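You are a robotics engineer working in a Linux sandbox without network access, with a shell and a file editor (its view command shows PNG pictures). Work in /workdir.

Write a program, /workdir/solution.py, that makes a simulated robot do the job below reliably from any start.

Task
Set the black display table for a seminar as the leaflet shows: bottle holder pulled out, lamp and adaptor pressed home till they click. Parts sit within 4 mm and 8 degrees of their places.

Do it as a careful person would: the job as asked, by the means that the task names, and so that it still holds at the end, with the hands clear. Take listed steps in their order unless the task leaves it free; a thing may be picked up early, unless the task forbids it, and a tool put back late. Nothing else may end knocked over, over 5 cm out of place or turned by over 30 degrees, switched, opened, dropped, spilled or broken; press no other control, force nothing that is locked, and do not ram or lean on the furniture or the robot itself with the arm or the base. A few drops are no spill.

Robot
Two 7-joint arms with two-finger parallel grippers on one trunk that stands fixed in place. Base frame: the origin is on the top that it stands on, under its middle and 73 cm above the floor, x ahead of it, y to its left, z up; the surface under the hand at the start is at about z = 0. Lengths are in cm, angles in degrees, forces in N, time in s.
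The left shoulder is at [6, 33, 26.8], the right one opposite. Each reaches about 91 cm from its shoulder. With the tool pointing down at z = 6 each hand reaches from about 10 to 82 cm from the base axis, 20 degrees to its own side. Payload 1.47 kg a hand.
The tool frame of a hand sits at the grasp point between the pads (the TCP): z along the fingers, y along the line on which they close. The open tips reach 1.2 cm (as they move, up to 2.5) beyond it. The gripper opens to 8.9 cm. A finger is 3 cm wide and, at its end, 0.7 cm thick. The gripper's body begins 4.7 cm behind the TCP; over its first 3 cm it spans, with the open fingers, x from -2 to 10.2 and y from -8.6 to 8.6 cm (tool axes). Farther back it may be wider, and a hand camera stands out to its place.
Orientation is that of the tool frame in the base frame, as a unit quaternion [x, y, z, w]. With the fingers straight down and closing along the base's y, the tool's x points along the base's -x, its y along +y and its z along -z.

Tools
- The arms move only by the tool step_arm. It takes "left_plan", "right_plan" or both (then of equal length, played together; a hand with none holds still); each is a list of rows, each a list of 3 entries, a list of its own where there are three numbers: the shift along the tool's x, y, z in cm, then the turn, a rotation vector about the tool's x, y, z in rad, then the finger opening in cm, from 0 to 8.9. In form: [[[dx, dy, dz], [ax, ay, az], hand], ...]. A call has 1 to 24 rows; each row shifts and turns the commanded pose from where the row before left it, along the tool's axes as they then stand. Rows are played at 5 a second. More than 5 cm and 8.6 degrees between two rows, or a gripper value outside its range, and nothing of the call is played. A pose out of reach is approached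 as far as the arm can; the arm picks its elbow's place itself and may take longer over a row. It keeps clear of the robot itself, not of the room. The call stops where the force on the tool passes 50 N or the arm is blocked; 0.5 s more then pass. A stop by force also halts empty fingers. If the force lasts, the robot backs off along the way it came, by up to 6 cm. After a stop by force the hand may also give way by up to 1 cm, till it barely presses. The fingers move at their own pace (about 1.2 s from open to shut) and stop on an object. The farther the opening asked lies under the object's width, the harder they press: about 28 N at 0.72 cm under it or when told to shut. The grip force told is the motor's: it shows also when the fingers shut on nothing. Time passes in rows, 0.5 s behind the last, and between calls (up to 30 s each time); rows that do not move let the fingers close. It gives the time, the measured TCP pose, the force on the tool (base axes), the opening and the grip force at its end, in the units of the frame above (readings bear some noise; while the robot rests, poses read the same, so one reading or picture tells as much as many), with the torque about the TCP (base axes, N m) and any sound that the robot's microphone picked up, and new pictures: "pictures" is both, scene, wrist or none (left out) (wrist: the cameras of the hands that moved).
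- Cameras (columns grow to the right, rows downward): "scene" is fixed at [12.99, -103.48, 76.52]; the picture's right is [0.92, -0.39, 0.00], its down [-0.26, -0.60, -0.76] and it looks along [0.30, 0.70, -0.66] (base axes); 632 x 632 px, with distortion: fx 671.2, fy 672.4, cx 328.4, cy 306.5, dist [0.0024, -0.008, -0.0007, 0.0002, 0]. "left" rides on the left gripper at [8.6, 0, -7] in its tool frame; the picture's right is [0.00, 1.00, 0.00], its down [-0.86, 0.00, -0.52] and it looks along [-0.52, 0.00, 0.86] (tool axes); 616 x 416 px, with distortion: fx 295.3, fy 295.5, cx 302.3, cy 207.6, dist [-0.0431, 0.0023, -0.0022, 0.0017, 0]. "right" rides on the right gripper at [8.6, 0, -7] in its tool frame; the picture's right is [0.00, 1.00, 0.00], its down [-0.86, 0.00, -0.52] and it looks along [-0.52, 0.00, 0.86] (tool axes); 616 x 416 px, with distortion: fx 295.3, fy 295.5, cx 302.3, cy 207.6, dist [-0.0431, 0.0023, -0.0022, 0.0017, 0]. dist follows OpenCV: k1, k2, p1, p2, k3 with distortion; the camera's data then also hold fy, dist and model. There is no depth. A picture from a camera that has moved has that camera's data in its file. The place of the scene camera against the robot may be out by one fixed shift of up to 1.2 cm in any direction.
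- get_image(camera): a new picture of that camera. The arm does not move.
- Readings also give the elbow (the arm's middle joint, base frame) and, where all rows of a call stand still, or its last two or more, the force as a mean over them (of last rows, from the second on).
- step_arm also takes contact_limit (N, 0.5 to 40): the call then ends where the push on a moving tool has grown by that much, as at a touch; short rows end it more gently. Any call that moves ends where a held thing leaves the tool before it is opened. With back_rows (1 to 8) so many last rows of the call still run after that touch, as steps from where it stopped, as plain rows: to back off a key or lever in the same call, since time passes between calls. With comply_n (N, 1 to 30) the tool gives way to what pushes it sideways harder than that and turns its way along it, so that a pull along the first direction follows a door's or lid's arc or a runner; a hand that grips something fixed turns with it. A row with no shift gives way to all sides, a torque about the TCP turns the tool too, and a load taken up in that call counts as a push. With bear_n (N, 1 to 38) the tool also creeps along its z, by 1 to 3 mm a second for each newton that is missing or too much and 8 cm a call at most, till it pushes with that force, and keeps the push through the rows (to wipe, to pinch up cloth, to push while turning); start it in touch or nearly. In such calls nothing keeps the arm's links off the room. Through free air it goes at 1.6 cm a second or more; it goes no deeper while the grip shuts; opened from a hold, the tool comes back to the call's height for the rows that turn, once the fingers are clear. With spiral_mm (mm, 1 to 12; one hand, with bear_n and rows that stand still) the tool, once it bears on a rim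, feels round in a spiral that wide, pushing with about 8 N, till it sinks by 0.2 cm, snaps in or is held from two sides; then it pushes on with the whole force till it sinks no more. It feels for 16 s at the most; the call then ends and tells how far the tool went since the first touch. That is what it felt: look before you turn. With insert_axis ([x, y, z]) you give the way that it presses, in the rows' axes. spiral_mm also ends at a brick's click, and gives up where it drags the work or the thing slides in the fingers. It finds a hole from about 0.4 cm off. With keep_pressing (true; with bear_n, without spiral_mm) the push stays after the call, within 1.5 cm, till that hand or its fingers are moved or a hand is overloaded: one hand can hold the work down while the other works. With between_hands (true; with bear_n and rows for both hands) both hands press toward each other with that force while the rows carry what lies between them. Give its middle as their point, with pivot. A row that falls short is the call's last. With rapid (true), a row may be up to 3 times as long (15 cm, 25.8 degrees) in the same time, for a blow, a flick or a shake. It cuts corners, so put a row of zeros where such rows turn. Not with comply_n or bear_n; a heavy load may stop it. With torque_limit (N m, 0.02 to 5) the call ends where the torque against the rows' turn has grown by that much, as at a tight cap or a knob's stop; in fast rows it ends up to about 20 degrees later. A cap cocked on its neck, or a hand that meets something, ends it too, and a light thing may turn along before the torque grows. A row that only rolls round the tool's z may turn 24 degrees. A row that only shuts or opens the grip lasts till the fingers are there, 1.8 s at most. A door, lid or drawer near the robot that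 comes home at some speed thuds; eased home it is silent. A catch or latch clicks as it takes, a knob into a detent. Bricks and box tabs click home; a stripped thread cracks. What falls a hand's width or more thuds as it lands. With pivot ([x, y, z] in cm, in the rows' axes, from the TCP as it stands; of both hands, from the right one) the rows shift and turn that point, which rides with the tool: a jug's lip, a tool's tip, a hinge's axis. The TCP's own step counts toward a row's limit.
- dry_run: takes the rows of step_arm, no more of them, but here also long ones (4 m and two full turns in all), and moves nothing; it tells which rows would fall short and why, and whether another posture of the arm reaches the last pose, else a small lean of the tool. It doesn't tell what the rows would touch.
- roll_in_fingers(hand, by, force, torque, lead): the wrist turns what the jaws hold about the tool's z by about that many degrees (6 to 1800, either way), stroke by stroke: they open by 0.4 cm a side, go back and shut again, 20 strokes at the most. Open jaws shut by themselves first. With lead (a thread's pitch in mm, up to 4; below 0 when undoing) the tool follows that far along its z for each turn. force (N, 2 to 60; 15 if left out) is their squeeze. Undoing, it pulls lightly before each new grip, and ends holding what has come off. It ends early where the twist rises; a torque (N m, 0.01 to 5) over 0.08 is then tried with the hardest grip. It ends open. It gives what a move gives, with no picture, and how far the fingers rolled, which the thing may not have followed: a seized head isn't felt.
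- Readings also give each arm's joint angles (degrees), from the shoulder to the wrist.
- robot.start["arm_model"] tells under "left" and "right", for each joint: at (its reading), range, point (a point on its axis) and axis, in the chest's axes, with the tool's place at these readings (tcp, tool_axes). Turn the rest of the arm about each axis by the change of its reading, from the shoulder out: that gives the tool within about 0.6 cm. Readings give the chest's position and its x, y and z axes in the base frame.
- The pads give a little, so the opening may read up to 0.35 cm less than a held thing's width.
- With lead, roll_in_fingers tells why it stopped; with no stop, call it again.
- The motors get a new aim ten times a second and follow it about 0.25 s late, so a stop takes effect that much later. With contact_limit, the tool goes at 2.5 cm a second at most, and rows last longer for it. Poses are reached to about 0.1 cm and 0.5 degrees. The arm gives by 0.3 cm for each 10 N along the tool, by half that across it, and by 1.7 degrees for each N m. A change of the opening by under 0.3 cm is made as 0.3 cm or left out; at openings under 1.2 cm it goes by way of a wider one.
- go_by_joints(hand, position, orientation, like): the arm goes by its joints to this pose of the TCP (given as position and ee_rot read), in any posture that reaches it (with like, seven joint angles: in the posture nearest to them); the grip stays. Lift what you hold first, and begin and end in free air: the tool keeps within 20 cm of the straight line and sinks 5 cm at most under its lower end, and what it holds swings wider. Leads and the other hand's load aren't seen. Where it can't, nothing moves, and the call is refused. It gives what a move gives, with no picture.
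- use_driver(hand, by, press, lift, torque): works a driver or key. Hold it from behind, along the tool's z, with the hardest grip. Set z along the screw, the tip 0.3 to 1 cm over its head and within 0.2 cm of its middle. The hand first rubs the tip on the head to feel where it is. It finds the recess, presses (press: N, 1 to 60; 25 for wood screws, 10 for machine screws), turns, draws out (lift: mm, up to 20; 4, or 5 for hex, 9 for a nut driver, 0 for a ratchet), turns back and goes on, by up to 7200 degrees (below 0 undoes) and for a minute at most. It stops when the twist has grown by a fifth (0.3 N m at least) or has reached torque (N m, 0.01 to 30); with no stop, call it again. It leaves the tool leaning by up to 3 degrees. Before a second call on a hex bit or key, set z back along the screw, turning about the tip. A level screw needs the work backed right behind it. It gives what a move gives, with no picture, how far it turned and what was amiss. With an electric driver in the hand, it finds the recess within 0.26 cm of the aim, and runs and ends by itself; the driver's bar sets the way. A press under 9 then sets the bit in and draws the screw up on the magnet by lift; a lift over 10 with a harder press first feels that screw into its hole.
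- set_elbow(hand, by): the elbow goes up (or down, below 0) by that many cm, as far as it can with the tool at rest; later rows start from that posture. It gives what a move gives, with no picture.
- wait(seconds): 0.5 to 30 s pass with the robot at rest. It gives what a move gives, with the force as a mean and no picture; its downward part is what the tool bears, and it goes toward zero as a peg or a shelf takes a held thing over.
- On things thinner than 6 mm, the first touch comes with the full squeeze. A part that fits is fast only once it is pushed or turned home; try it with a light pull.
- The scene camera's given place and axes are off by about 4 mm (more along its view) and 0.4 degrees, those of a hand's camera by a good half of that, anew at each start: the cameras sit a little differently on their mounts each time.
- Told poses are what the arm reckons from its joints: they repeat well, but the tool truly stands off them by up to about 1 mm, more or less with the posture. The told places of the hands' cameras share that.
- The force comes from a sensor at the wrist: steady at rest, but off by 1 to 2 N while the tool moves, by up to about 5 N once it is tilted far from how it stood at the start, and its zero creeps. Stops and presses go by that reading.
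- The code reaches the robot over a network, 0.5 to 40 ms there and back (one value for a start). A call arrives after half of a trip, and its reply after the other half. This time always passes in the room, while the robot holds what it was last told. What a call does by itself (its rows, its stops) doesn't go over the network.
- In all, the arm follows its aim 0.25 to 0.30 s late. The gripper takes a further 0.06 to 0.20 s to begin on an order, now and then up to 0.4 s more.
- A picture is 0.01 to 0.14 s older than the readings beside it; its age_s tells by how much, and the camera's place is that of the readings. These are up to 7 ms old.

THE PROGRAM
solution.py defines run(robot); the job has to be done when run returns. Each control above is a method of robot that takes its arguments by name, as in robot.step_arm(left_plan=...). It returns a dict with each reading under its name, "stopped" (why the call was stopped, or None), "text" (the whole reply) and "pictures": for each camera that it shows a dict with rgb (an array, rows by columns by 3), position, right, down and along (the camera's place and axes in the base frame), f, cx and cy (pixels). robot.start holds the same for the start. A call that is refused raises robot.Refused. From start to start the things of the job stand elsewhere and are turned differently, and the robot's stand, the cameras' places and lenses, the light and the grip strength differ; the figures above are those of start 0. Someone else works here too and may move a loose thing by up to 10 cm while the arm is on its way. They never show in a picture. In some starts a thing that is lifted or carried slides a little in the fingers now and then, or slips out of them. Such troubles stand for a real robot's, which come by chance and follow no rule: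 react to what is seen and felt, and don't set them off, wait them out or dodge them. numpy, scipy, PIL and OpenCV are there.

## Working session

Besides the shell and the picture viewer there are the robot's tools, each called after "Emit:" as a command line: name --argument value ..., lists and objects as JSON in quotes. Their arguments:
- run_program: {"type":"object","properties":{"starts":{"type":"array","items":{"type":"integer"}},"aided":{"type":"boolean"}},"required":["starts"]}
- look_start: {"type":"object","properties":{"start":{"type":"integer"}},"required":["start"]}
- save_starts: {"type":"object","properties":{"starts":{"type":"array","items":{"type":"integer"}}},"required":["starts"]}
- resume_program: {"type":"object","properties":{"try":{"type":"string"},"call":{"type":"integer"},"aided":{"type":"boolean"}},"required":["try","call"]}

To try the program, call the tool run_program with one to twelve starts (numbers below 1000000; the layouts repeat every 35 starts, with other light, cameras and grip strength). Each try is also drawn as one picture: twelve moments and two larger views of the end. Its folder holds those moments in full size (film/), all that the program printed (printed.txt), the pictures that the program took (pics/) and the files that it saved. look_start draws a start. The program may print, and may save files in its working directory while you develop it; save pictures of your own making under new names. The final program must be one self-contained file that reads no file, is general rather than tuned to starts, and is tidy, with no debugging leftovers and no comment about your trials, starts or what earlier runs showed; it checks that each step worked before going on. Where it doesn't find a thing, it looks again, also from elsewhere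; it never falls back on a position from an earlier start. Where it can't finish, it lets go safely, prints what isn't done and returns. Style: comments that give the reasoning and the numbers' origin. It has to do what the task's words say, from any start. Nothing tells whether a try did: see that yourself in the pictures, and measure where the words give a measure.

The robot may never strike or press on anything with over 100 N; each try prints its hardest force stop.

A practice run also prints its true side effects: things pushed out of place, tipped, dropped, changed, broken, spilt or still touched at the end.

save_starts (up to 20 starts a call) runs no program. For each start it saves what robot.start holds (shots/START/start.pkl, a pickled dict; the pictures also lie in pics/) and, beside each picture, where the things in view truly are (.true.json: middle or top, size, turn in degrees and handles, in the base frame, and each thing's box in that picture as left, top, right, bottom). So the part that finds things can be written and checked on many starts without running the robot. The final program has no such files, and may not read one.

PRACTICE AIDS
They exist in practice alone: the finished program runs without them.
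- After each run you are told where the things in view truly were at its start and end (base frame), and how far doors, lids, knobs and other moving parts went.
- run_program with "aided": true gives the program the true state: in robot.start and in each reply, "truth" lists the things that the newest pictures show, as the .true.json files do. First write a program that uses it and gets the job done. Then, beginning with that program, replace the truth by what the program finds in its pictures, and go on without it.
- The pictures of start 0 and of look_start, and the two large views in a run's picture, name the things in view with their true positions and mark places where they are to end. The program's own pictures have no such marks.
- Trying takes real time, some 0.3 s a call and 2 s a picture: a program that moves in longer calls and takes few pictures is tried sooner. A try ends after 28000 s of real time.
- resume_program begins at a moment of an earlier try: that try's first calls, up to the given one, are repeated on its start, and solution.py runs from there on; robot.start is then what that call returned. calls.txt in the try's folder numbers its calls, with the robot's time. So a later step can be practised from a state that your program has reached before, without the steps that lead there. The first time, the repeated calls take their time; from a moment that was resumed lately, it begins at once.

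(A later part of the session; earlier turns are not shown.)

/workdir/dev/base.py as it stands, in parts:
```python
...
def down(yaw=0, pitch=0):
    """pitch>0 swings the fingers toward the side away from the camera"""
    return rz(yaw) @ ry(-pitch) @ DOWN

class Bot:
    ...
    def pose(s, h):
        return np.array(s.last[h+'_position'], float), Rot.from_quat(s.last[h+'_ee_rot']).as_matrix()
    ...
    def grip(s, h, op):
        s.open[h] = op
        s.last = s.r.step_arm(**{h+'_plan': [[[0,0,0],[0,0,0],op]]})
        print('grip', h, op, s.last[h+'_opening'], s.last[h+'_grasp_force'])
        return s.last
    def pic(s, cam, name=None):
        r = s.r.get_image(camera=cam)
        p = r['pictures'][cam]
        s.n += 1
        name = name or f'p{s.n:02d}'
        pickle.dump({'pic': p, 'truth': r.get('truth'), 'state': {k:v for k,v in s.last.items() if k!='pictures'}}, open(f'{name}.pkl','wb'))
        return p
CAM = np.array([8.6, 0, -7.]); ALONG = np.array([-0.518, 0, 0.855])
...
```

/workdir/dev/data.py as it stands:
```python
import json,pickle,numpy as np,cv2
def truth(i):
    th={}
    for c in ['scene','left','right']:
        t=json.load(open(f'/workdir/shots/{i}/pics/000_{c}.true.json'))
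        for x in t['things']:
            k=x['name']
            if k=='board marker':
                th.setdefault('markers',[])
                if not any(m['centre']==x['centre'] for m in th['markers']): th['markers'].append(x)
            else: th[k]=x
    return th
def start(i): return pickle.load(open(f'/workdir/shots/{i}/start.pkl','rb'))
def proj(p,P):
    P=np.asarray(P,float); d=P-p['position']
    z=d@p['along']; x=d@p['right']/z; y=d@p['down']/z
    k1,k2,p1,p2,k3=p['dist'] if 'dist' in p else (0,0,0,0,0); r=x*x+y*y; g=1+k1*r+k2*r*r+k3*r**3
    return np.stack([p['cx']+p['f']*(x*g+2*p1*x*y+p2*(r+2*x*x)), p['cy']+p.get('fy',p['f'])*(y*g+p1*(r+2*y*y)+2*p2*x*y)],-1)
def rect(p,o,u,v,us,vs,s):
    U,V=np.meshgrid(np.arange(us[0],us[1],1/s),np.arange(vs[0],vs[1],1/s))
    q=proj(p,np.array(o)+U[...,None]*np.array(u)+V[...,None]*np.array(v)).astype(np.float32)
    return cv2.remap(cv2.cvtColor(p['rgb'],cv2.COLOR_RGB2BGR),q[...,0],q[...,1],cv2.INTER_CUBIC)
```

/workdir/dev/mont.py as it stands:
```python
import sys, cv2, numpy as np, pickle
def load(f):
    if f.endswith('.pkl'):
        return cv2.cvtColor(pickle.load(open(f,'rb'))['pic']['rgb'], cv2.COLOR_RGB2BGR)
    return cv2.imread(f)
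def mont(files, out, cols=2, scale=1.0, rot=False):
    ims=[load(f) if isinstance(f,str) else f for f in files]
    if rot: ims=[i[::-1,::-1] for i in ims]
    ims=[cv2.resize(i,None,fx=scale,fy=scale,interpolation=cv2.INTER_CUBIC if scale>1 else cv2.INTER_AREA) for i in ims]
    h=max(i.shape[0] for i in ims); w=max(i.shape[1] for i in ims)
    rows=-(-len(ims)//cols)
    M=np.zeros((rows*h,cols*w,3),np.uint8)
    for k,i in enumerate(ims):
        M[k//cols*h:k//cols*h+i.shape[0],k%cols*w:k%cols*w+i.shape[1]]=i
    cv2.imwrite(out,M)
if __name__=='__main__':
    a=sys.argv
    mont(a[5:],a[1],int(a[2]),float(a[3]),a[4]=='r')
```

Emit:
run_program --starts '[1]' --aided true

```text
start 1: the program ran to its end; ended at 43 s after 41 calls; force stops 0; side effects: none; picture: runs/005_start1/film.png
truly, at the start (base frame, cm): small bottle middle [19.5, -12.0, 8.3], turned 79.0 degrees; display tablet middle [40.5, -55.2, 8.1], turned -7.0 degrees; phone middle [39.9, -59.9, 8.2], turned -7.0 degrees; board marker middle [47.5, 18.1, 7.1], turned -127.0 degrees; board marker middle [44.0, 13.3, 7.1], turned -127.0 degrees; pen block middle [19.0, -20.3, 2.2], turned -170.0 degrees; lamp post middle [51.2, 7.6, 9.7], turned -127.0 degrees; lamp head middle [22.0, -42.4, 1.0], turned -150.0 degrees; mains adaptor middle [17.1, -31.3, 3.0], turned -43.0 degrees; leaflet middle [58.0, -25.9, 20.0], turned -90.0 degrees; display table bottle holder middle [35.5, -3.6, 5.0], slid to 0.0 (shut 0.0, open 8.6); marker board middle [49.4, 12.7, 1.8], turned -127.0 degrees; device block middle [40.2, -57.6, 1.5], turned -97.0 degrees; adaptor rest middle [23.9, -27.6, 1.3], turned -90.0 degrees
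truly, at the end (base frame, cm): small bottle middle [19.5, -12.0, 8.3], turned 79.0 degrees; display tablet middle [40.5, -55.2, 8.1], turned -7.0 degrees; phone middle [39.9, -59.9, 8.2], turned -7.0 degrees; board marker middle [47.5, 18.1, 7.1], turned -127.0 degrees; board marker middle [44.0, 13.3, 7.1], turned -127.0 degrees; pen block middle [19.0, -20.3, 2.2], turned -170.0 degrees; lamp post middle [51.2, 7.6, 9.7], turned -127.0 degrees; lamp head middle [22.0, -42.4, 1.0], turned -150.0 degrees; mains adaptor middle [17.1, -31.3, 3.0], turned -43.0 degrees; display table bottle holder middle [35.5, -3.6, 5.0], slid to 0.0 (shut 0.0, open 8.6); device block middle [40.2, -57.6, 1.5], turned -97.0 degrees; adaptor rest middle [23.9, -27.6, 1.3], turned -90.0 degrees; leaflet middle [58.0, -25.9, 20.0], turned -90.0 degrees; model table middle [27.2, 28.4, 2.7], turned -90.0 degrees; marker board middle [49.4, 12.7, 1.8], turned -127.0 degrees; grey castor wheel middle [18.3, -71.8, 0.9], turned -90.0 degrees
truly, parts that move: display table bottle holder slides from 0 (shut) to 86 (open) mm: 0 at the start, 0 to 0 on the way, 0 at the end
 90.0, -163.2] t 10.0
move right [ 32.12 -43.52  16.8 ] err [2.16 0.4  0.  ] 14.24 F [-0.3, 0.1, 0.2] J [91.2, -116.0, -51.0, 141.5, -73.0, 139.0, -175.5] t 12.2
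move right [ 32.28 -35.    15.09] err [-0.04  0.01  0.04] 0.66 F [0.0, 0.2, -0.1] J [77.0, -95.6, -60.2, 155.0, -64.8, 107.9, -125.6] t 14.1
move right [ 30 -40  30] err [ 0.   -0.08 -0.09] 0.16 F [-0.1, -0.9, -0.2] J [78.0, -87.0, -37.9, 136.1, -45.3, 120.6, -131.5] t 15.5
move right [ 33.06 -57.    26.65] err [-0.05  0.03  0.09] 0.16 F [-0.1, -0.1, -0.1] J [72.6, -96.5, -45.5, 123.7, -67.4, 130.0, -157.9] t 17.8
move right [ 36.53 -50.99  26.65] err [ 0.03 -0.   -0.05] 0.41 F [-0.3, 0.1, -0.1] J [71.5, -84.4, -51.7, 126.7, -60.5, 115.9, -92.8] t 20.0
move right [ 40 -57  30] err [-0.01 -0.01 -0.1 ] 0.28 F [0.0, -0.2, -0.1] J [83.1, -87.2, -48.5, 110.1, -69.5, 127.2, -158.8] t 22.9
move right [ 34.96 -65.72  25.16] err [3.58 6.23 3.31] 42.57 F [0.0, -0.1, -0.8] J [96.7, -106.6, -31.1, 111.2, -84.5, 147.0, -175.6] t 24.1
move right [ 30 -45  30] err [0.05 0.04 0.  ] 0.73 F [-0.7, 0.1, -0.4] J [92.8, -101.2, -31.3, 130.2, -52.4, 140.6, -124.8] t 25.7
move right [ 21.12 -43.52  11.1 ] err [ 3.39 -0.43  7.12] 22.44 F [-0.2, -0.1, -0.1] J [64.7, -115.7, -45.3, 156.2, -57.6, 130.9, -175.1] t 27.4
move right [ 30 -45  25] err [-4.2   0.94 -5.14] 17.44 F [-0.4, 0.0, -0.4] J [73.2, -115.7, -41.8, 151.8, -57.2, 134.6, -175.5] t 28.4
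move right [ 24.   -30.8   12.81] err [  1.79 -12.75   6.93] 46.47 F [-0.3, -0.1, -0.1] J [73.8, -115.3, -42.2, 152.0, -56.7, 134.2, -175.3] t 29.1
move right [ 30 -45  30] err [-0.06 -0.01  0.04] 0.32 F [-0.6, -0.4, -0.3] J [73.5, -89.4, -38.5, 133.3, -48.9, 124.0, -139.8] t 30.9
move left [42.1  13.   24.94] err [ 0.02 -0.02  0.  ] 0.16 F [0.1, 0.1, 0.1] J [30.4, -11.5, -1.3, 125.6, -0.3, 66.0, -150.7] t 32.5
move left [45.05 18.11 24.94] err [ 0.   -0.03 -0.2 ] 0.11 F [0.5, -0.4, -0.1] J [117.3, -62.1, -66.3, 120.0, -54.1, 94.1, -175.2] t 34.9
move left [50.74 13.   25.73] err [-0.01  0.03  0.24] 0.36 F [0.8, 0.3, 0.3] J [154.0, -51.9, -100.3, 74.1, -30.2, 110.9, -130.6] t 37.3
move left [26.53 -1.13 14.64] err [-0.08 -0.04  0.02] 0.35 F [0.5, -0.1, 0.3] J [137.5, -46.5, -72.6, 143.1, -58.6, 59.3, -122.4] t 39.6
move left [30 10 30] err [-0.01  0.08  0.  ] 0.58 F [-0.1, 0.3, -0.2] J [120.5, -57.9, -48.8, 129.0, -39.9, 95.0, -140.4] t 41.2
move left [19.5  -3.24 23.66] err [-0.06 -0.02 -0.13] 0.84 F [0.1, -0.2, -0.2] J [145.5, -57.1, -59.8, 136.3, -49.8, 75.4, -161.0] t 42.9
```

```bash
cd /workdir; R=runs/005_start1; python3 dev/mont.py v/a.png 3 1.0 r $R/t0.pkl $R/t1.pkl $R/t2.pkl $R/t3.pkl $R/t4.pkl $R/t5.pkl $R/d0.pkl $R/d1.pkl $R/d2.pkl;  python3 dev/mont.py v/b.png 3 1.0 r $R/h0.pkl $R/h1.pkl $R/m0.pkl $R/m1.pkl $R/m2.pkl $R/k0.pkl $R/b0.pkl
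```

```text
(no output)
```

View /workdir/v/a.png

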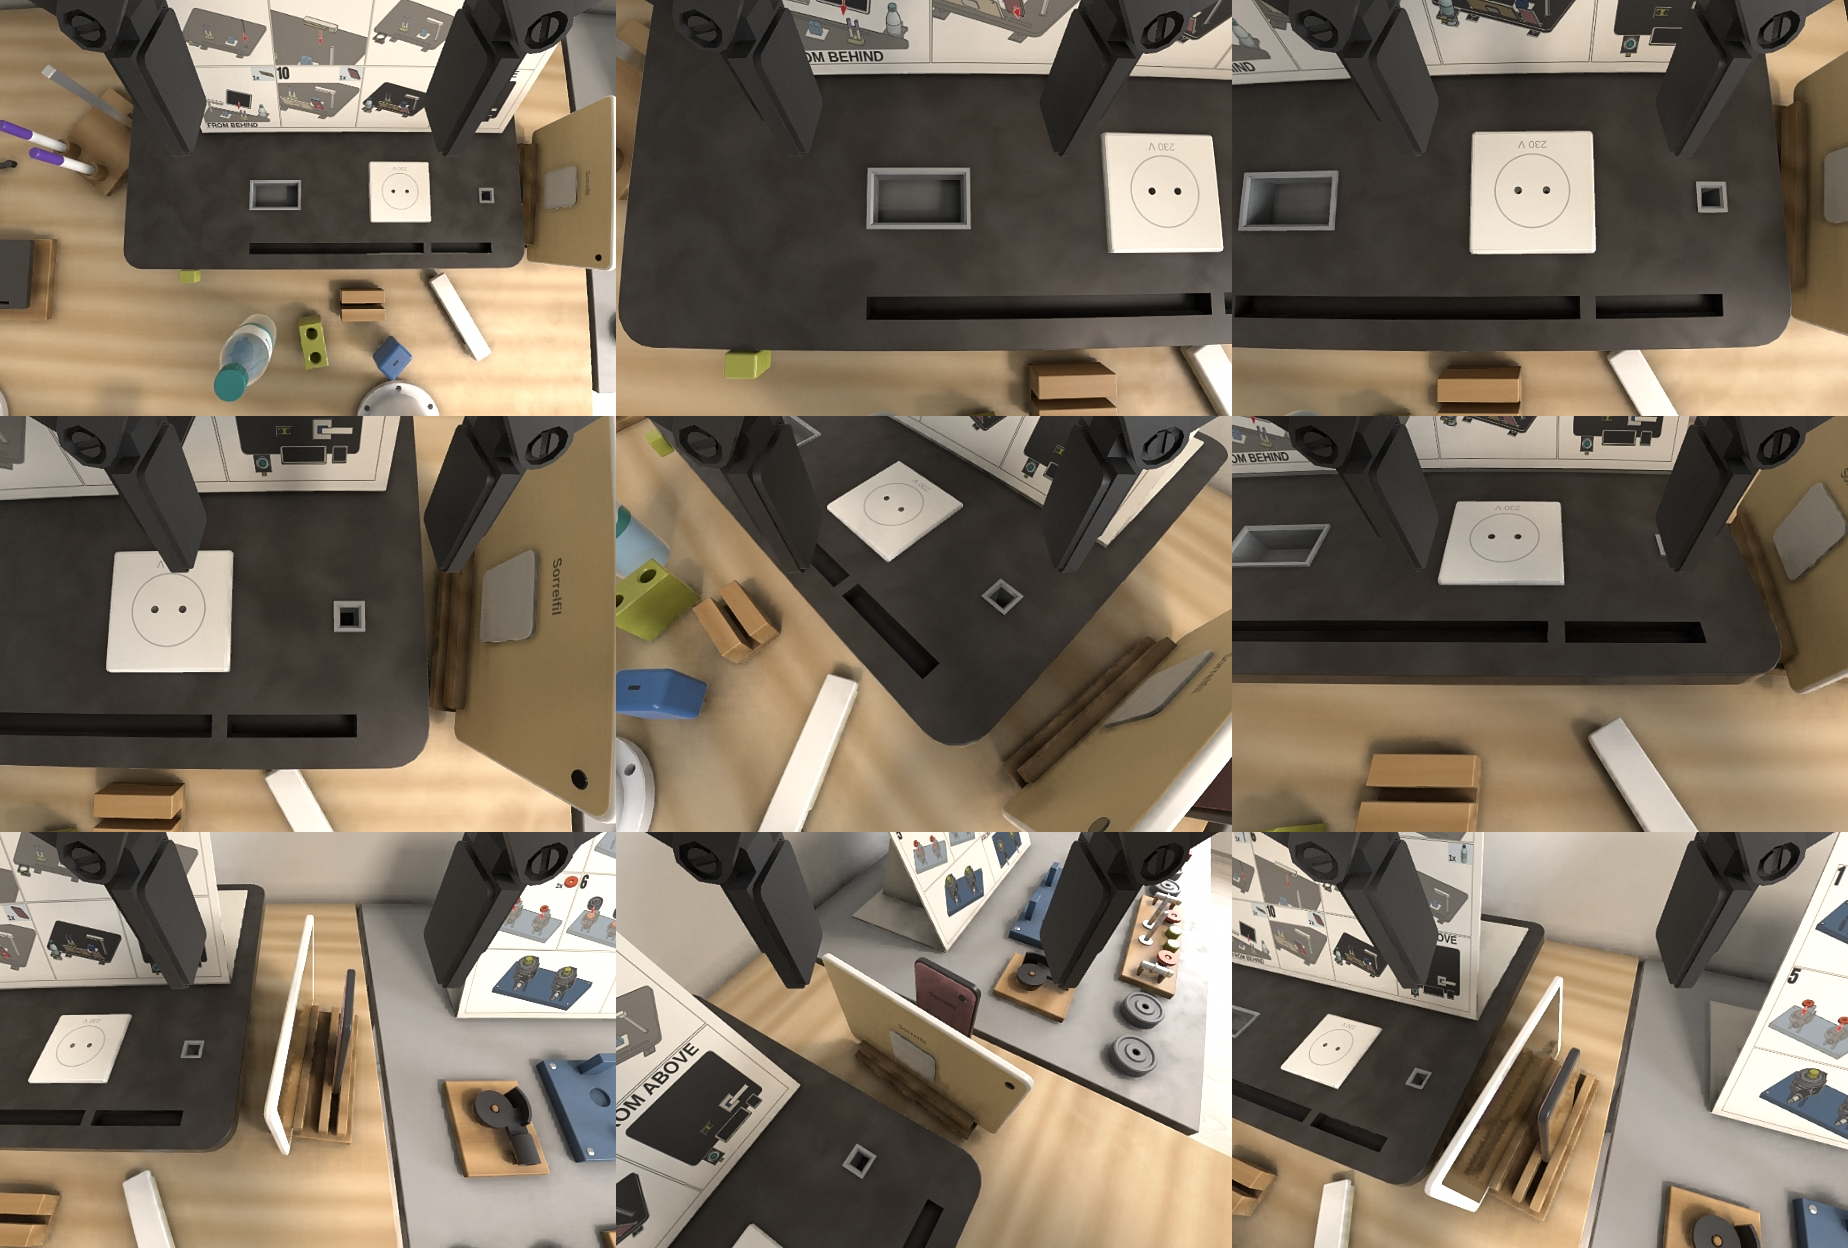

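View /workdir/v/b.png

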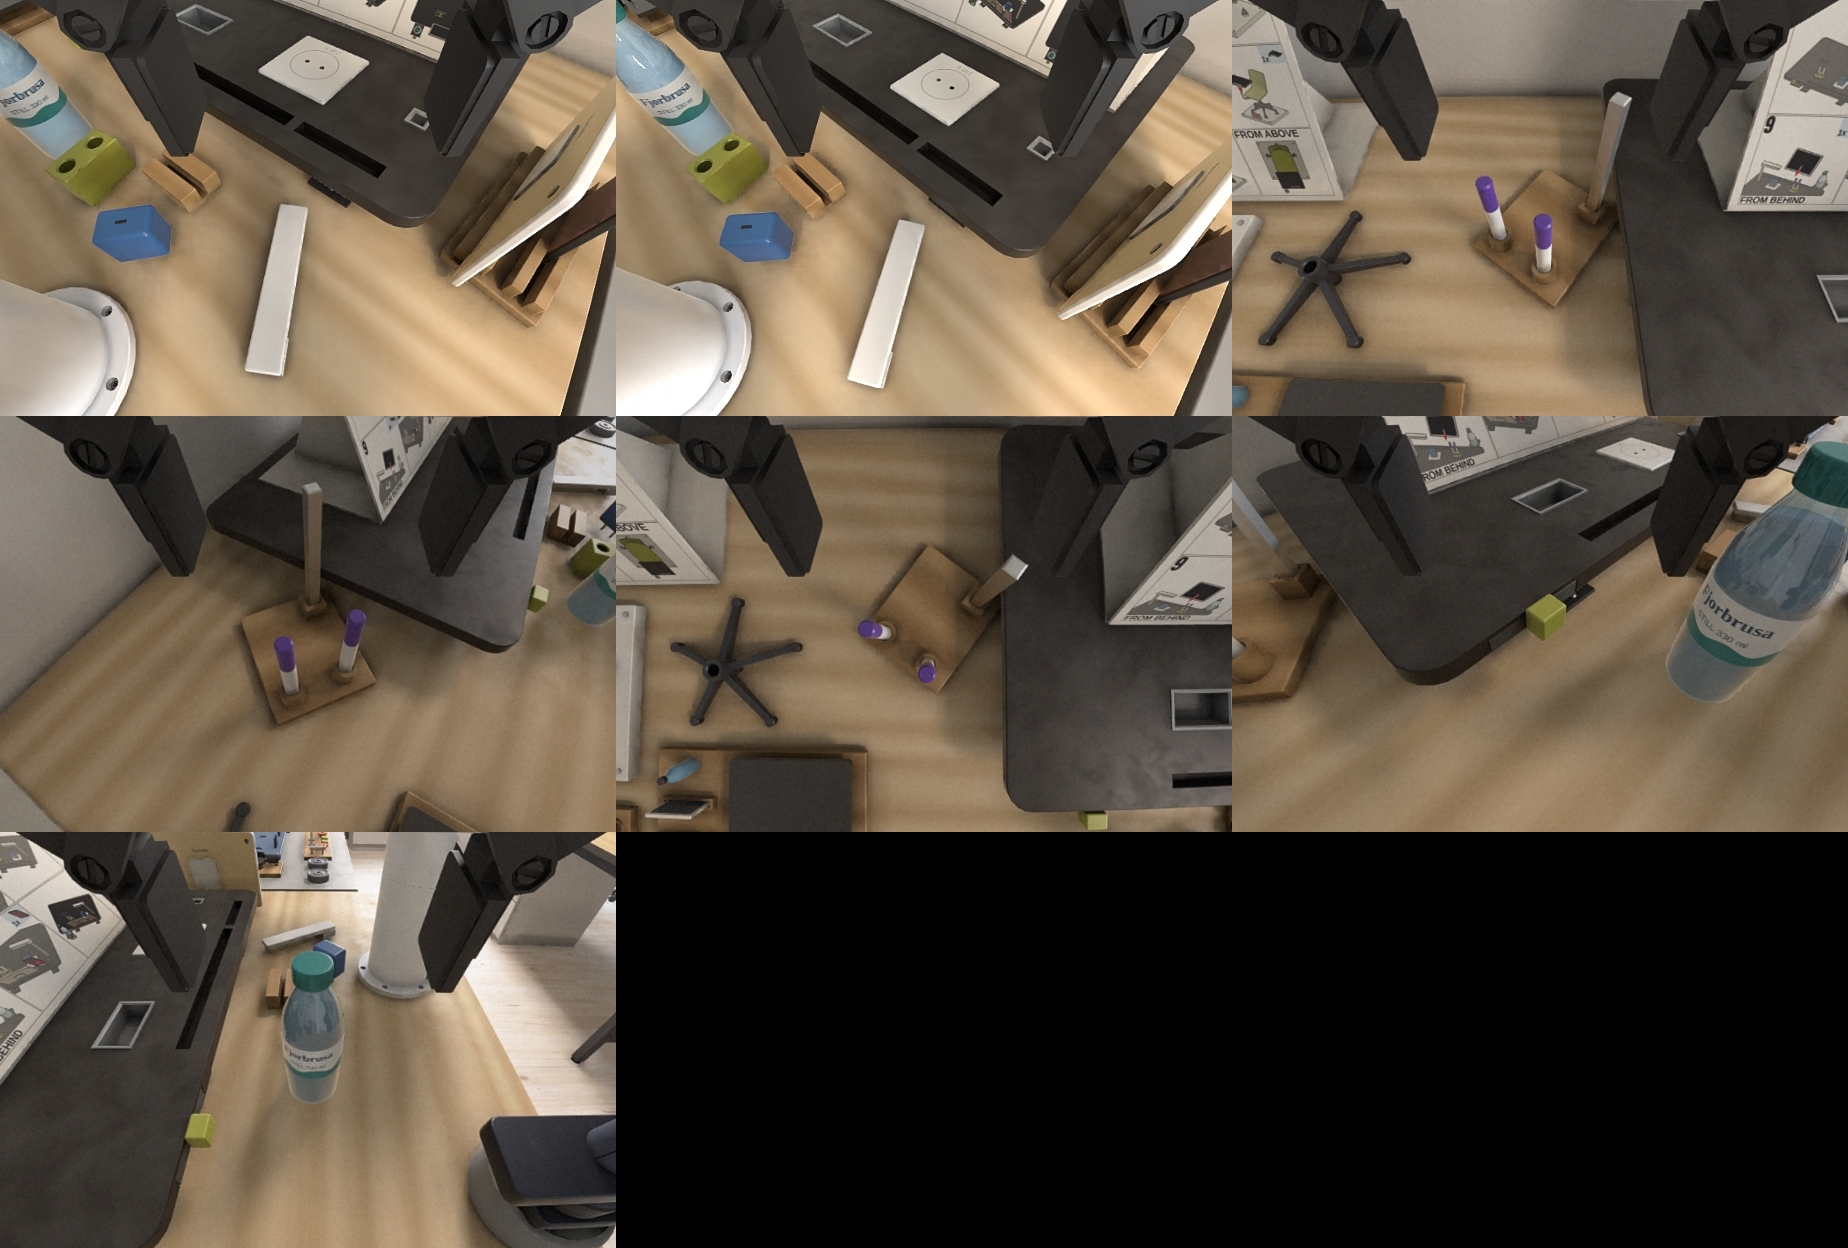

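```bash
cd /workdir; cat > dev/kin.py <<'E'
def skew(a):
    return np.array([[0, -a[2], a[1]], [a[2], 0, -a[0]], [-a[1], a[0], 0.]])

def turn_of(R):
    return cv2.Rodrigues(np.ascontiguousarray(R))[0].ravel()

def turned(v):
    return cv2.Rodrigues(np.array(v, float))[0]

class Kin:
    def __init__(s, m, chest, axes):
        A = np.array(axes, float).T
        s.at = np.radians(m['at']); s.lim = np.radians(m['range'])
        s.pt = np.array(m['point']) @ A.T + chest
        s.ax = np.array(m['axis']) @ A.T; s.ax /= np.linalg.norm(s.ax, axis=1)[:, None]
        s.tcp = A @ m['tcp'] + chest
        s.R0 = Rot.from_matrix(A @ np.array(m['tool_axes']).T).as_matrix()
        s.K = np.array([skew(a) for a in s.ax]); s.K2 = s.K @ s.K
    def fk(s, q):
        d = q - s.at
        Rs = np.eye(3) + np.sin(d)[:, None, None]*s.K + (1-np.cos(d))[:, None, None]*s.K2
        R = np.eye(3); t = np.zeros(3); P = np.empty((7, 3)); A = np.empty((7, 3))
        for i in range(7):
            P[i] = R @ s.pt[i] + t; A[i] = R @ s.ax[i]
            R = R @ Rs[i]; t = P[i] - R @ s.pt[i]
        return R @ s.tcp + t, R @ s.R0, P, A
    def ik(s, p, R, q, pull=0.0, iters=60):
        q = np.array(q, float)
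        for it in range(iters):
            p0, R0, P, A = s.fk(q)
            e = np.r_[(p-p0)/30, turn_of(R @ R0.T)]
            J = np.vstack([np.cross(A, p0-P).T/30, A.T])
            Ji = J.T @ np.linalg.inv(J @ J.T + 1e-4*np.eye(6))
            dq = Ji @ e
            if pull and it < iters-10:
                g = np.array([0, 0, -q[2], 0, -q[4]*.3, 0, 0])
                dq += pull*(g - Ji @ (J @ g))
            q = np.clip(q + dq/max(1, np.abs(dq).max()/0.4), s.lim[:, 0]+.03, s.lim[:, 1]-.03)
        return q, np.linalg.norm(e)
def goto(b, h, p, R, seed=None):
    k = b.kin[h]; p = np.array(p, float); best = None
    d = p - k.pt[0]; az = np.arctan2(d[1], d[0]) * k.ax[0][2]
    for j7 in (-2, 0, 2):
        q, e = k.ik(p, R, [az, 0, 0, 1.7, 0, 1.3, j7], 0.3)
        c = e*1000 + abs(q[2]) + .3*abs(q[4])
        if best is None or c < best[0]: best = (c, q, e)
    t0 = b.last['clock']; q0 = np.array(b.last[h+'_joint angles'])
    try:
        b.last = b.r.go_by_joints(hand=h, position=[float(v) for v in p], orientation=[float(v) for v in Rot.from_matrix(R).as_quat()], like=[float(v) for v in np.degrees(best[1])])
    except b.r.Refused as ex:
        print('REFUSED', h, p, np.degrees(best[1]).round(1), best[2], ex); return False
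    p1, R1 = b.pose(h); q1 = np.array(b.last[h+'_joint angles'])
    print('goto', h, p.round(1), 'err', (p1-p).round(2), np.degrees(Rot.from_matrix(R.T@R1).magnitude()).round(2), 'want', np.degrees(best[1]).round(0), 'dq', (q1-np.degrees(best[1])).round(1), 'moved', np.abs(q1-q0).max().round(), 'dt', round(b.last['clock']-t0, 1), 'fk', (k.fk(np.radians(q1))[0]-p1).round(2), b.last['stopped'])
    return True
def add_kin(b):
    st = b.r.start
    b.kin = {h: Kin(st['arm_model'][h], np.array(st['chest position']), st['chest axes']) for h in ('left', 'right')}
def glook(b, h, target, dist, yaw, pitch=0, name=None):
    R = down(yaw, pitch)
    if goto(b, h, np.array(target, float) - R @ (CAM + ALONG*dist), R):
        return b.pic(h, name)
E
cat > dev/e3.py <<'E'
def run(robot):
    b = Bot(robot); add_kin(b)
    goto(b, 'left', [35, 25, 40], down())
    goto(b, 'right', [35, -25, 40], down(-40))
    goto(b, 'right', [35, -18, 30], down(-90))
    glook(b, 'left', [35, -18, 38], 32, -90, 50, 'g0')
    b.grip('right', 4); b.pic('left', 'g1')
    b.grip('right', 1); b.pic('left', 'g2')
    goto(b, 'right', [35, -18, 30], down(180))
    b.pic('left', 'g3')
    b.grip('right', 8.9); b.pic('left', 'g4')
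    goto(b, 'right', [35, -18, 30], down(90))
    b.pic('left', 'g5')
    for op in (8.9, 7, 5, 3, 1.5, 0):
        b.grip('left', op); b.pic('left', f'f{op}')
    b.grip('left', 8.9)
    b.pic('scene', 's0')
    goto(b, 'left', [35, 25, 40], down())
    glook(b, 'right', [3, 0, 25], 45, 130, 50, 'mast0')
    glook(b, 'right', [3, 0, 60], 45, 130, 80, 'mast1')
    glook(b, 'right', [3, 0, 5], 40, 150, 0, 'mast2')
    glook(b, 'right', [22, -42, 1], 22, 180, 0, 'h2')
    glook(b, 'right', [17, -31, 3], 22, 180, 0, 'a0')
    print(b.last['text'])
    print(robot.dry_run(right_plan=[[[0,0,10],[0,0,0],8.9],[[-15,0,0],[0,0,0],8.9],[[80,0,0],[0,0,0],8.9]]))
E
cat dev/base.py dev/kin.py dev/e3.py > solution.py
```

```text
(no output)
```

Emit:
run_program --starts '[1]' --aided true

```text
start 1: the program ran to its end; ended at 49 s after 41 calls; force stops 0; side effects: none; picture: runs/006_start1/film.png
truly, at the start (base frame, cm): small bottle middle [19.5, -12.0, 8.3], turned 79.0 degrees; display tablet middle [40.5, -55.2, 8.1], turned -7.0 degrees; phone middle [39.9, -59.9, 8.2], turned -7.0 degrees; board marker middle [47.5, 18.1, 7.1], turned -127.0 degrees; board marker middle [44.0, 13.3, 7.1], turned -127.0 degrees; pen block middle [19.0, -20.3, 2.2], turned -170.0 degrees; lamp post middle [51.2, 7.6, 9.7], turned -127.0 degrees; lamp head middle [22.0, -42.4, 1.0], turned -150.0 degrees; mains adaptor middle [17.1, -31.3, 3.0], turned -43.0 degrees; leaflet middle [58.0, -25.9, 20.0], turned -90.0 degrees; display table bottle holder middle [35.5, -3.6, 5.0], slid to 0.0 (shut 0.0, open 8.6); marker board middle [49.4, 12.7, 1.8], turned -127.0 degrees; device block middle [40.2, -57.6, 1.5], turned -97.0 degrees; adaptor rest middle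 [23.9, -27.6, 1.3], turned -90.0 degrees
truly, at the end (base frame, cm): small bottle middle [19.5, -12.0, 8.3], turned 79.0 degrees; display tablet middle [40.5, -55.2, 8.1], turned -7.0 degrees; phone middle [39.9, -59.9, 8.2], turned -7.0 degrees; board marker middle [47.5, 18.1, 7.1], turned -127.0 degrees; board marker middle [44.0, 13.3, 7.1], turned -127.0 degrees; pen block middle [19.0, -20.3, 2.2], turned -170.0 degrees; lamp post middle [51.2, 7.6, 9.7], turned -127.0 degrees; lamp head middle [22.0, -42.4, 1.0], turned -150.0 degrees; mains adaptor middle [17.1, -31.3, 3.0], turned -43.0 degrees; adaptor rest middle [23.9, -27.6, 1.3], turned -90.0 degrees; display table bottle holder middle [35.5, -3.6, 5.0], slid to 0.0 (shut 0.0, open 8.6); device block middle [40.2, -57.6, 1.5], turned -97.0 degrees; leaflet middle [58.0, -25.9, 20.0], turned -90.0 degrees; model table middle [27.2, 28.4, 2.7], turned -90.0 degrees; model bottle middle [31.8, 41.4, 3.5], turned -90.0 degrees; model table rest middle [27.4, 33.1, 1.4], turned -90.0 degrees
truly, parts that move: display table bottle holder slides from 0 (shut) to 86 (open) mm: 0 at the start, 0 to 0 on the way, 0 at the end
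-30.0, 0.0] degrees about the base axes)', 'right hand would fall short': 'row 1, 2, 3 (row 1: joint 2, 4 at its end (1 is at the shoulder); short by 5.1 cm and 0.0 degrees; no clear posture reaches the last pose from here; it does with the tool turned by [0.0, -30.0, 0.0] degrees about the base axes)', 'truth': [{'name': 'small bottle', 'centre': [19.5, -12.0, 8.3], 'size': [5.8, 5.8, 16.6], 'yaw': 79.0, 'tilt': 0, 'foot_top_z': [0.0, 16.6]}, {'name': 'display tablet', 'centre': [40.5, -55.2, 8.1], 'size': [21.3, 1.0, 13.8], 'yaw': -7.0, 'tilt': 0, 'foot_top_z': [1.2, 15.0]}, {'name': 'phone', 'centre': [39.9, -59.9, 8.2], 'size': [6.8, 0.8, 14.0], 'yaw': -7.0, 'tilt': 0, 'foot_top_z': [1.2, 15.2]}, {'name': 'board marker', 'centre': [47.5, 18.1, 7.1], 'size': [1.4, 1.4, 11.8], 'yaw': -127.0, 'tilt': 0, 'foot_top_z': [1.2, 13.0]}, {'name': 'board marker', 'centre': [44.0, 13.3, 7.1], 'size': [1.4, 1.4, 11.8], 'yaw': -127.0, 'tilt': 0, 'foot_top_z': [1.2, 13.0]}, {'name': 'pen block', 'centre': [19.0, -20.3, 2.2], 'size': [6.0, 3.2, 4.4], 'yaw': -170.0, 'tilt': 0, 'foot_top_z': [0.0, 4.4]}, {'name': 'lamp post', 'centre': [51.2, 7.6, 9.7], 'size': [1.2, 1.2, 17.0], 'yaw': -127.0, 'tilt': 0, 'foot_top_z': [1.2, 18.2]}, {'name': 'lamp head', 'centre': [22.0, -42.4, 1.0], 'size': [13.8, 2.6, 2.0], 'yaw': -150.0, 'tilt': 0, 'foot_top_z': [0.0, 2.0]}, {'name': 'mains adaptor', 'centre': [17.1, -31.3, 3.0], 'size': [4.4, 3.0, 5.9], 'yaw': -43.0, 'tilt': 0, 'foot_top_z': [0.0, 5.9]}, {'name': 'adaptor rest', 'centre': [23.9, -27.6, 1.3], 'size': [6.4, 4.4, 2.5], 'yaw': -90.0, 'tilt': 0, 'foot_top_z': [0.0, 2.5]}, {'name': 'display table bottle holder', 'centre': [35.5, -3.6, 5.0], 'handles': [[28.7, -3.6, 6.2]], 'moves': 'slides', 'axis': [-1.0, 0.0, 0.0], 'now': 0.0, 'shut_open':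 [0.0, 8.6]}, {'name': 'device block', 'centre': [40.2, -57.6, 1.5], 'size': [9.0, 17.0, 3.0], 'yaw': -97.0, 'tilt': 0, 'foot_top_z': [0.0, 3.0]}, {'name': 'leaflet', 'centre': [58.0, -25.9, 20.0], 'size': [42.0, 19.3, 26.5], 'yaw': -90.0, 'tilt': 0, 'foot_top_z': [6.7, 33.2]}, {'name': 'model table', 'centre': [27.2, 28.4, 2.7], 'size': [13.7, 12.7, 1.6], 'yaw': -90.0, 'tilt': 0, 'foot_top_z': [1.9, 3.5]}, {'name': 'model bottle', 'centre': [31.8, 41.4, 3.5], 'size': [1.8, 1.8, 4.5], 'yaw': -90.0, 'tilt': 0, 'foot_top_z': [1.2, 5.7]}, {'name': 'model table rest', 'centre': [27.4, 33.1, 1.4], 'size': [25.5, 12.4, 2.8], 'yaw': -90.0, 'tilt': 0, 'foot_top_z': [0.0, 2.8]}], 'pictures': {}}
```

```bash
cd /workdir; R=runs/006_start1; grep -E "^(goto|REF|grip)" $R/printed.txt | cut -c1-260; python3 dev/mont.py v/a.png 3 1.0 r $R/g0.pkl $R/g1.pkl $R/g2.pkl $R/g3.pkl $R/g4.pkl $R/g5.pkl $(ls $R/mast*.pkl $R/h2.pkl $R/a0.pkl 2>/dev/null)
```

```text
goto left [35. 25. 40.] err [-0.02  0.04 -0.01] 0.11 want [  15.  -32.   -0.  118.   -0.   94. -165.] dq [-0.7  0.   0.3  0.   0.2  0.1 -0.4] moved 44.0 dt 1.8 fk [ 0.01  0.04 -0.02] None
goto right [ 35. -25.  40.] err [-0.02 -0.02 -0.05] 0.12 want [  15.  -32.   -0.  118.    0.   94. -125.] dq [ 1.4 -0.1 -0.8  0.1 -0.6  0.1  0.6] moved 88.0 dt 2.5 fk [-0.05  0.02 -0.  ] None
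goto right [ 35. -18.  30.] err [-0.03  0.02 -0.05] 0.23 want [ 27. -30.   0. 133.   0.  77. -63.] dq [ 0.   0.2 -0.  -0.1  0.1  0.2 -0.2] moved 61.0 dt 2.0 fk [-0.02 -0.01 -0.03] None
goto left [35.   2.7 45. ] err [ 0.   -0.   -0.04] 0.34 want [ 39. -32.  -9. 127.  42.  63. 107.] dq [-2.2  0.1  1.5 -0.1  0.9  0.6 -0.9] moved 272.0 dt 6.1 fk [0.05 0.05 0.01] None
grip right 4 3.96 0.0
grip right 1 0.88 0.0
goto right [ 35. -18.  30.] err [-0.02  0.02  0.  ] 0.16 want [ 27. -30.   0. 133.   0.  77.  27.] dq [-2.4 -0.1  1.8  0.   1.1 -0.  -1.1] moved 89.0 dt 2.6 fk [ 0.02 -0.02  0.03] None
grip right 8.9 8.87 0.1
goto right [ 35. -18.  30.] err [ 0.01  0.   -0.02] 0.2 want [ 27. -30.  -0. 133.   0.  77. 117.] dq [-2.3 -0.1  1.8  0.1  0.9 -0.2 -1.1] moved 90.0 dt 2.6 fk [ 0.05 -0.    0.  ] None
grip left 8.9 8.87 0.0
grip left 7 7.0 0.1
grip left 5 5.0 0.1
grip left 3 3.01 0.1
grip left 1.5 1.48 0.1
grip left 0 0.0 22.5
grip left 8.9 8.84 0.0
goto left [35. 25. 40.] err [-0.04 -0.02  0.06] 0.28 want [  15.  -32.   -0.  118.   -0.   94. -165.] dq [-0.3 -0.3  0.2  0.1  0.1 -0.   0. ] moved 271.0 dt 6.1 fk [-0.05  0.01  0.01] None
goto right [ 24.6 -25.7  34. ] err [ 0.   -0.03 -0.02] 0.13 want [-15. -29.  -1. 132.  28. 117.  38.] dq [ 0.5 -0.2 -0.5  0.2  0.  -0.2  0.3] moved 78.0 dt 2.3 fk [-0.01  0.04  0.01] None
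goto right [ 24.6 -25.7  51. ] err [0.05 0.02 0.06] 0.55 want [-27. -15.  -0. 112.  53. 151.  54.] dq [-0.6 -0.2  0.5 -0.3  0.  -0.1  0.4] moved 34.0 dt 1.5 fk [-0.02  0.04  0.01] None
goto right [13.5 -6.1 32.2] err [-0.03  0.03  0.  ] 0.26 want [ 74. -39.  -0. 135.   0.  84. 104.] dq [ 1.1 -0.  -0.6  0.1 -0.6 -0.3  0.7] moved 103.0 dt 2.8 fk [ 0.02  0.05 -0.02] None
goto right [ 24.8 -42.   12.8] err [-0.02 -0.01 -0.05] 0.16 want [-26. -52.  -0. 174.   0.  58. -26.] dq [ 0.4 -0.2 -0.4  0.2 -0.4 -0.1  0.2] moved 130.0 dt 3.3 fk [0.01 0.04 0.  ] None
goto right [ 19.8 -31.   14.8] err [ 0.01 -0.04 -0.02] 0.34 want [  8. -83.   0. 179.   0.  84.   8.] dq [-0.1 -0.7  0.5  0.3  0.3  0.3 -0.2] moved 33.0 dt 1.5 fk [-0.06  0.03  0.01] None
```

View /workdir/v/a.png

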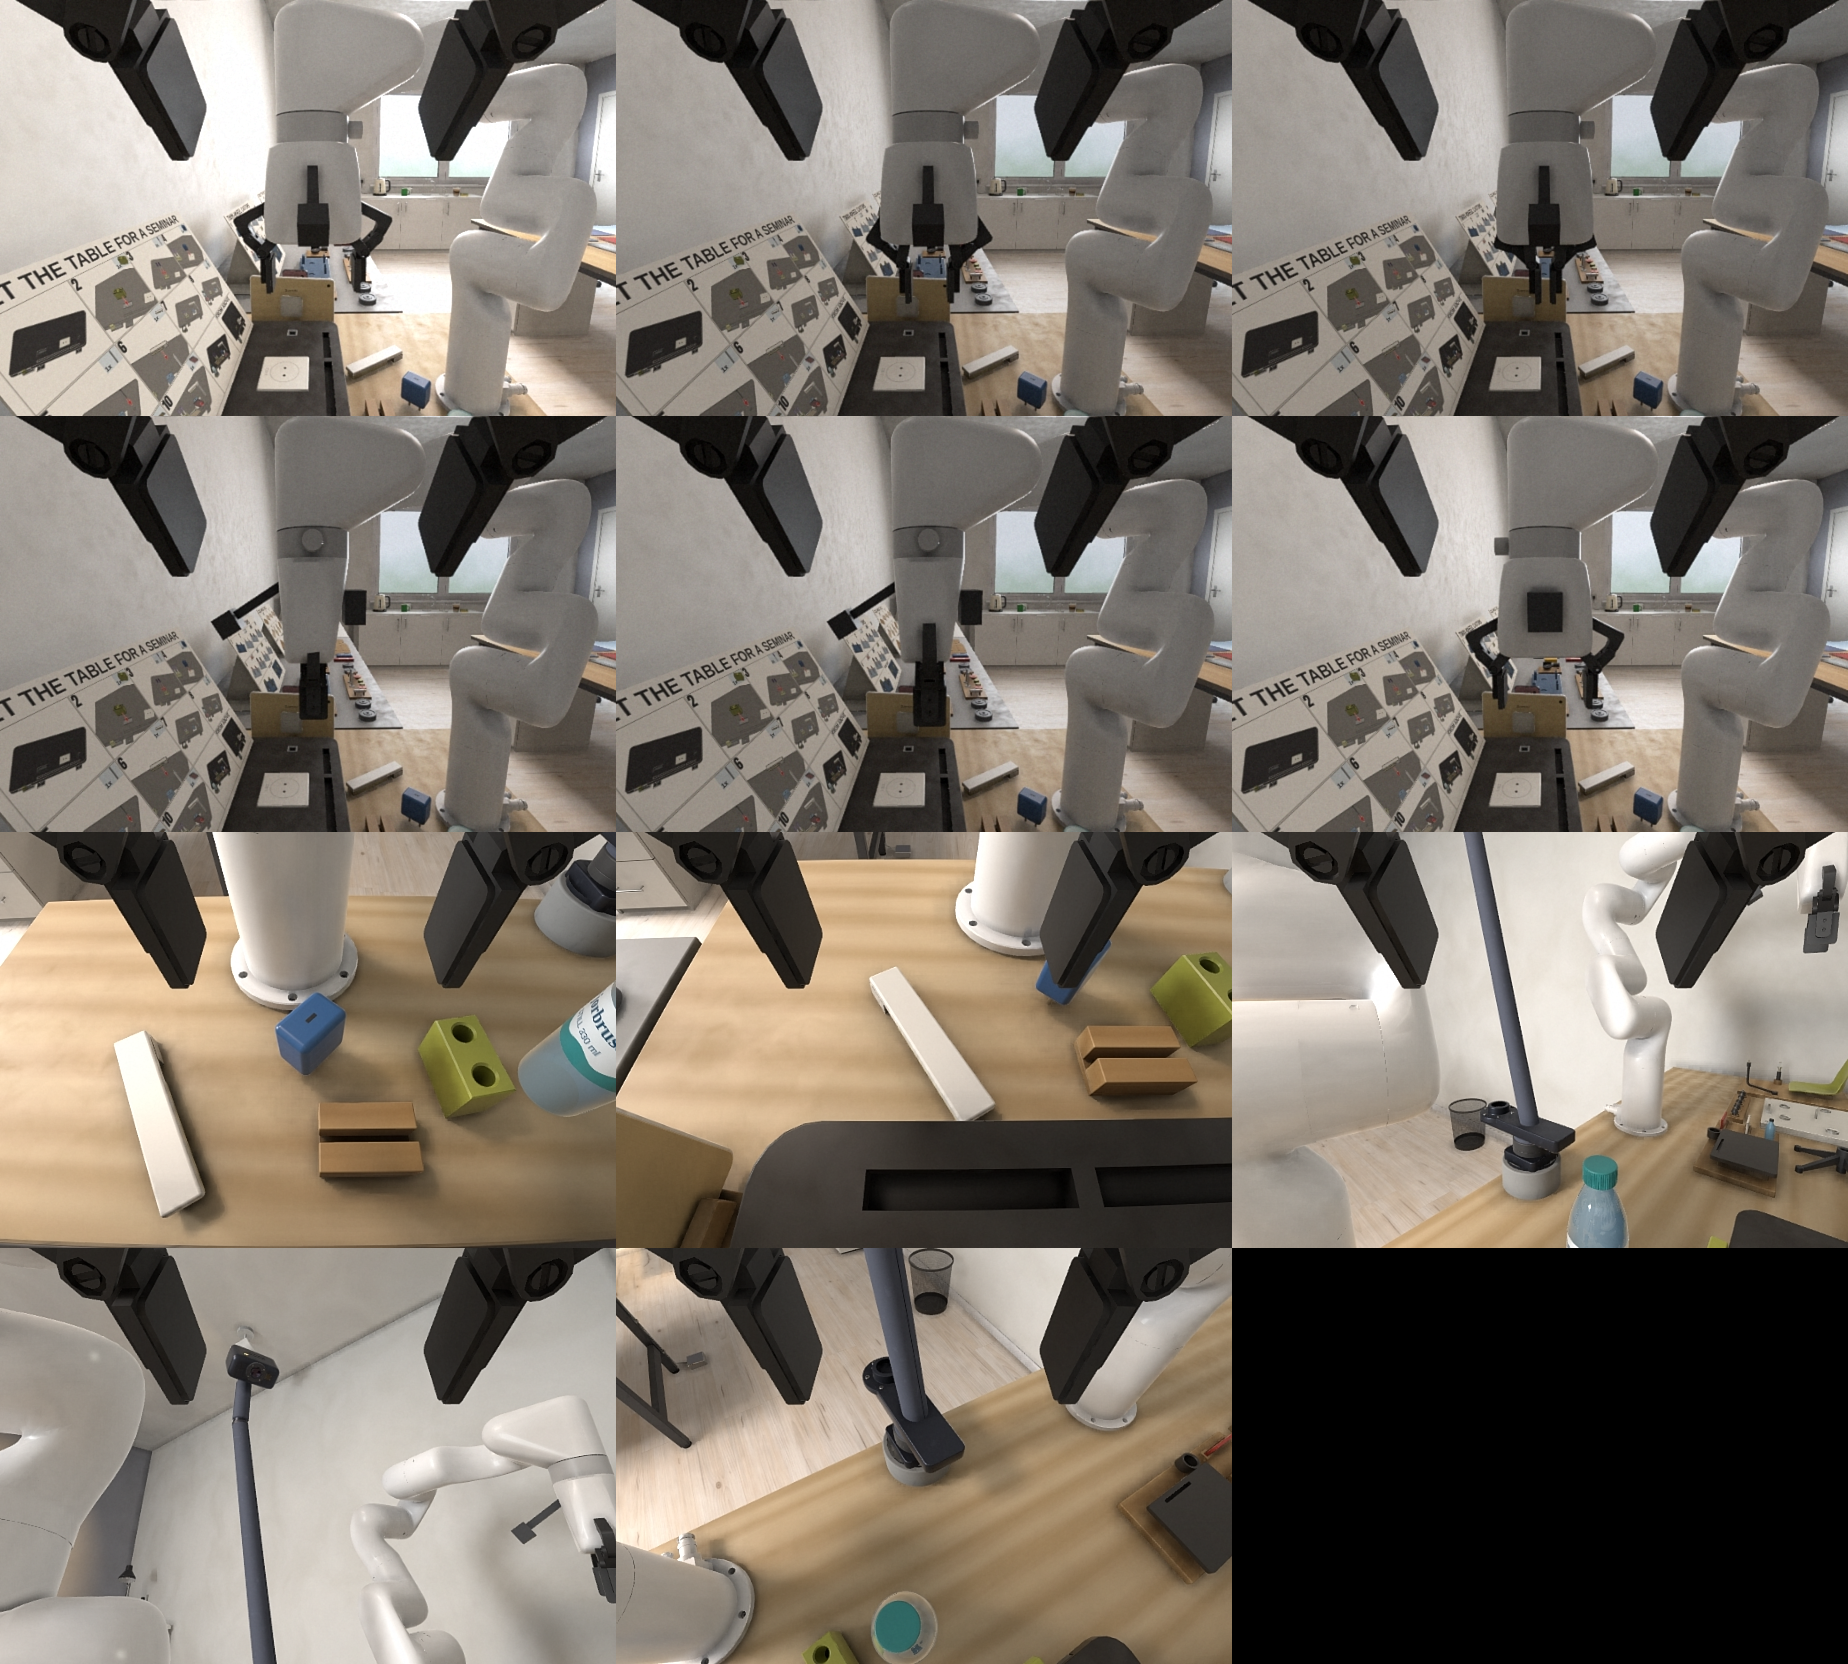

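```bash
cd /workdir; python3 - <<'E'
import sys; sys.path.insert(0,'dev')
from data import *; from mont import *
from scipy.spatial.transform import Rotation as Rot
R='runs/006_start1'
ims=[]
def grid(im,us,vs,s,step=2):
    for u in np.arange(np.ceil(us[0]/step)*step,us[1],step):
        x=int(round((u-us[0])*s)); im[::4,x]=(0,0,255); cv2.putText(im,f'{u:g}',(x+1,10),0,.35,(255,0,0),1)
    for v in np.arange(np.ceil(vs[0]/step)*step,vs[1],step):
        y=int(round((v-vs[0])*s)); im[y,::4]=(0,0,255); cv2.putText(im,f'{v:g}',(0,y-1),0,.35,(255,0,0),1)
    return im
for n,ax in (('g5',1),('g1',1),('g2',1),('g3',0)):
    d=pickle.load(open(f'{R}/{n}.pkl','rb')); st=d['state']; p=d['pic']
    o=np.array(st['right_position']); T=Rot.from_quat(st['right_ee_rot']).as_matrix()
    us=(-12,12); vs=(-30,4)
    im=rect(p,o,T[:,ax],T[:,2],us,vs,19); im=(255*(im/255.)**.6).astype(np.uint8)
    ims.append(grid(im,us,vs,19))
mont(ims,'v/a.png',4,1)
E
```

```text
(no output)
```

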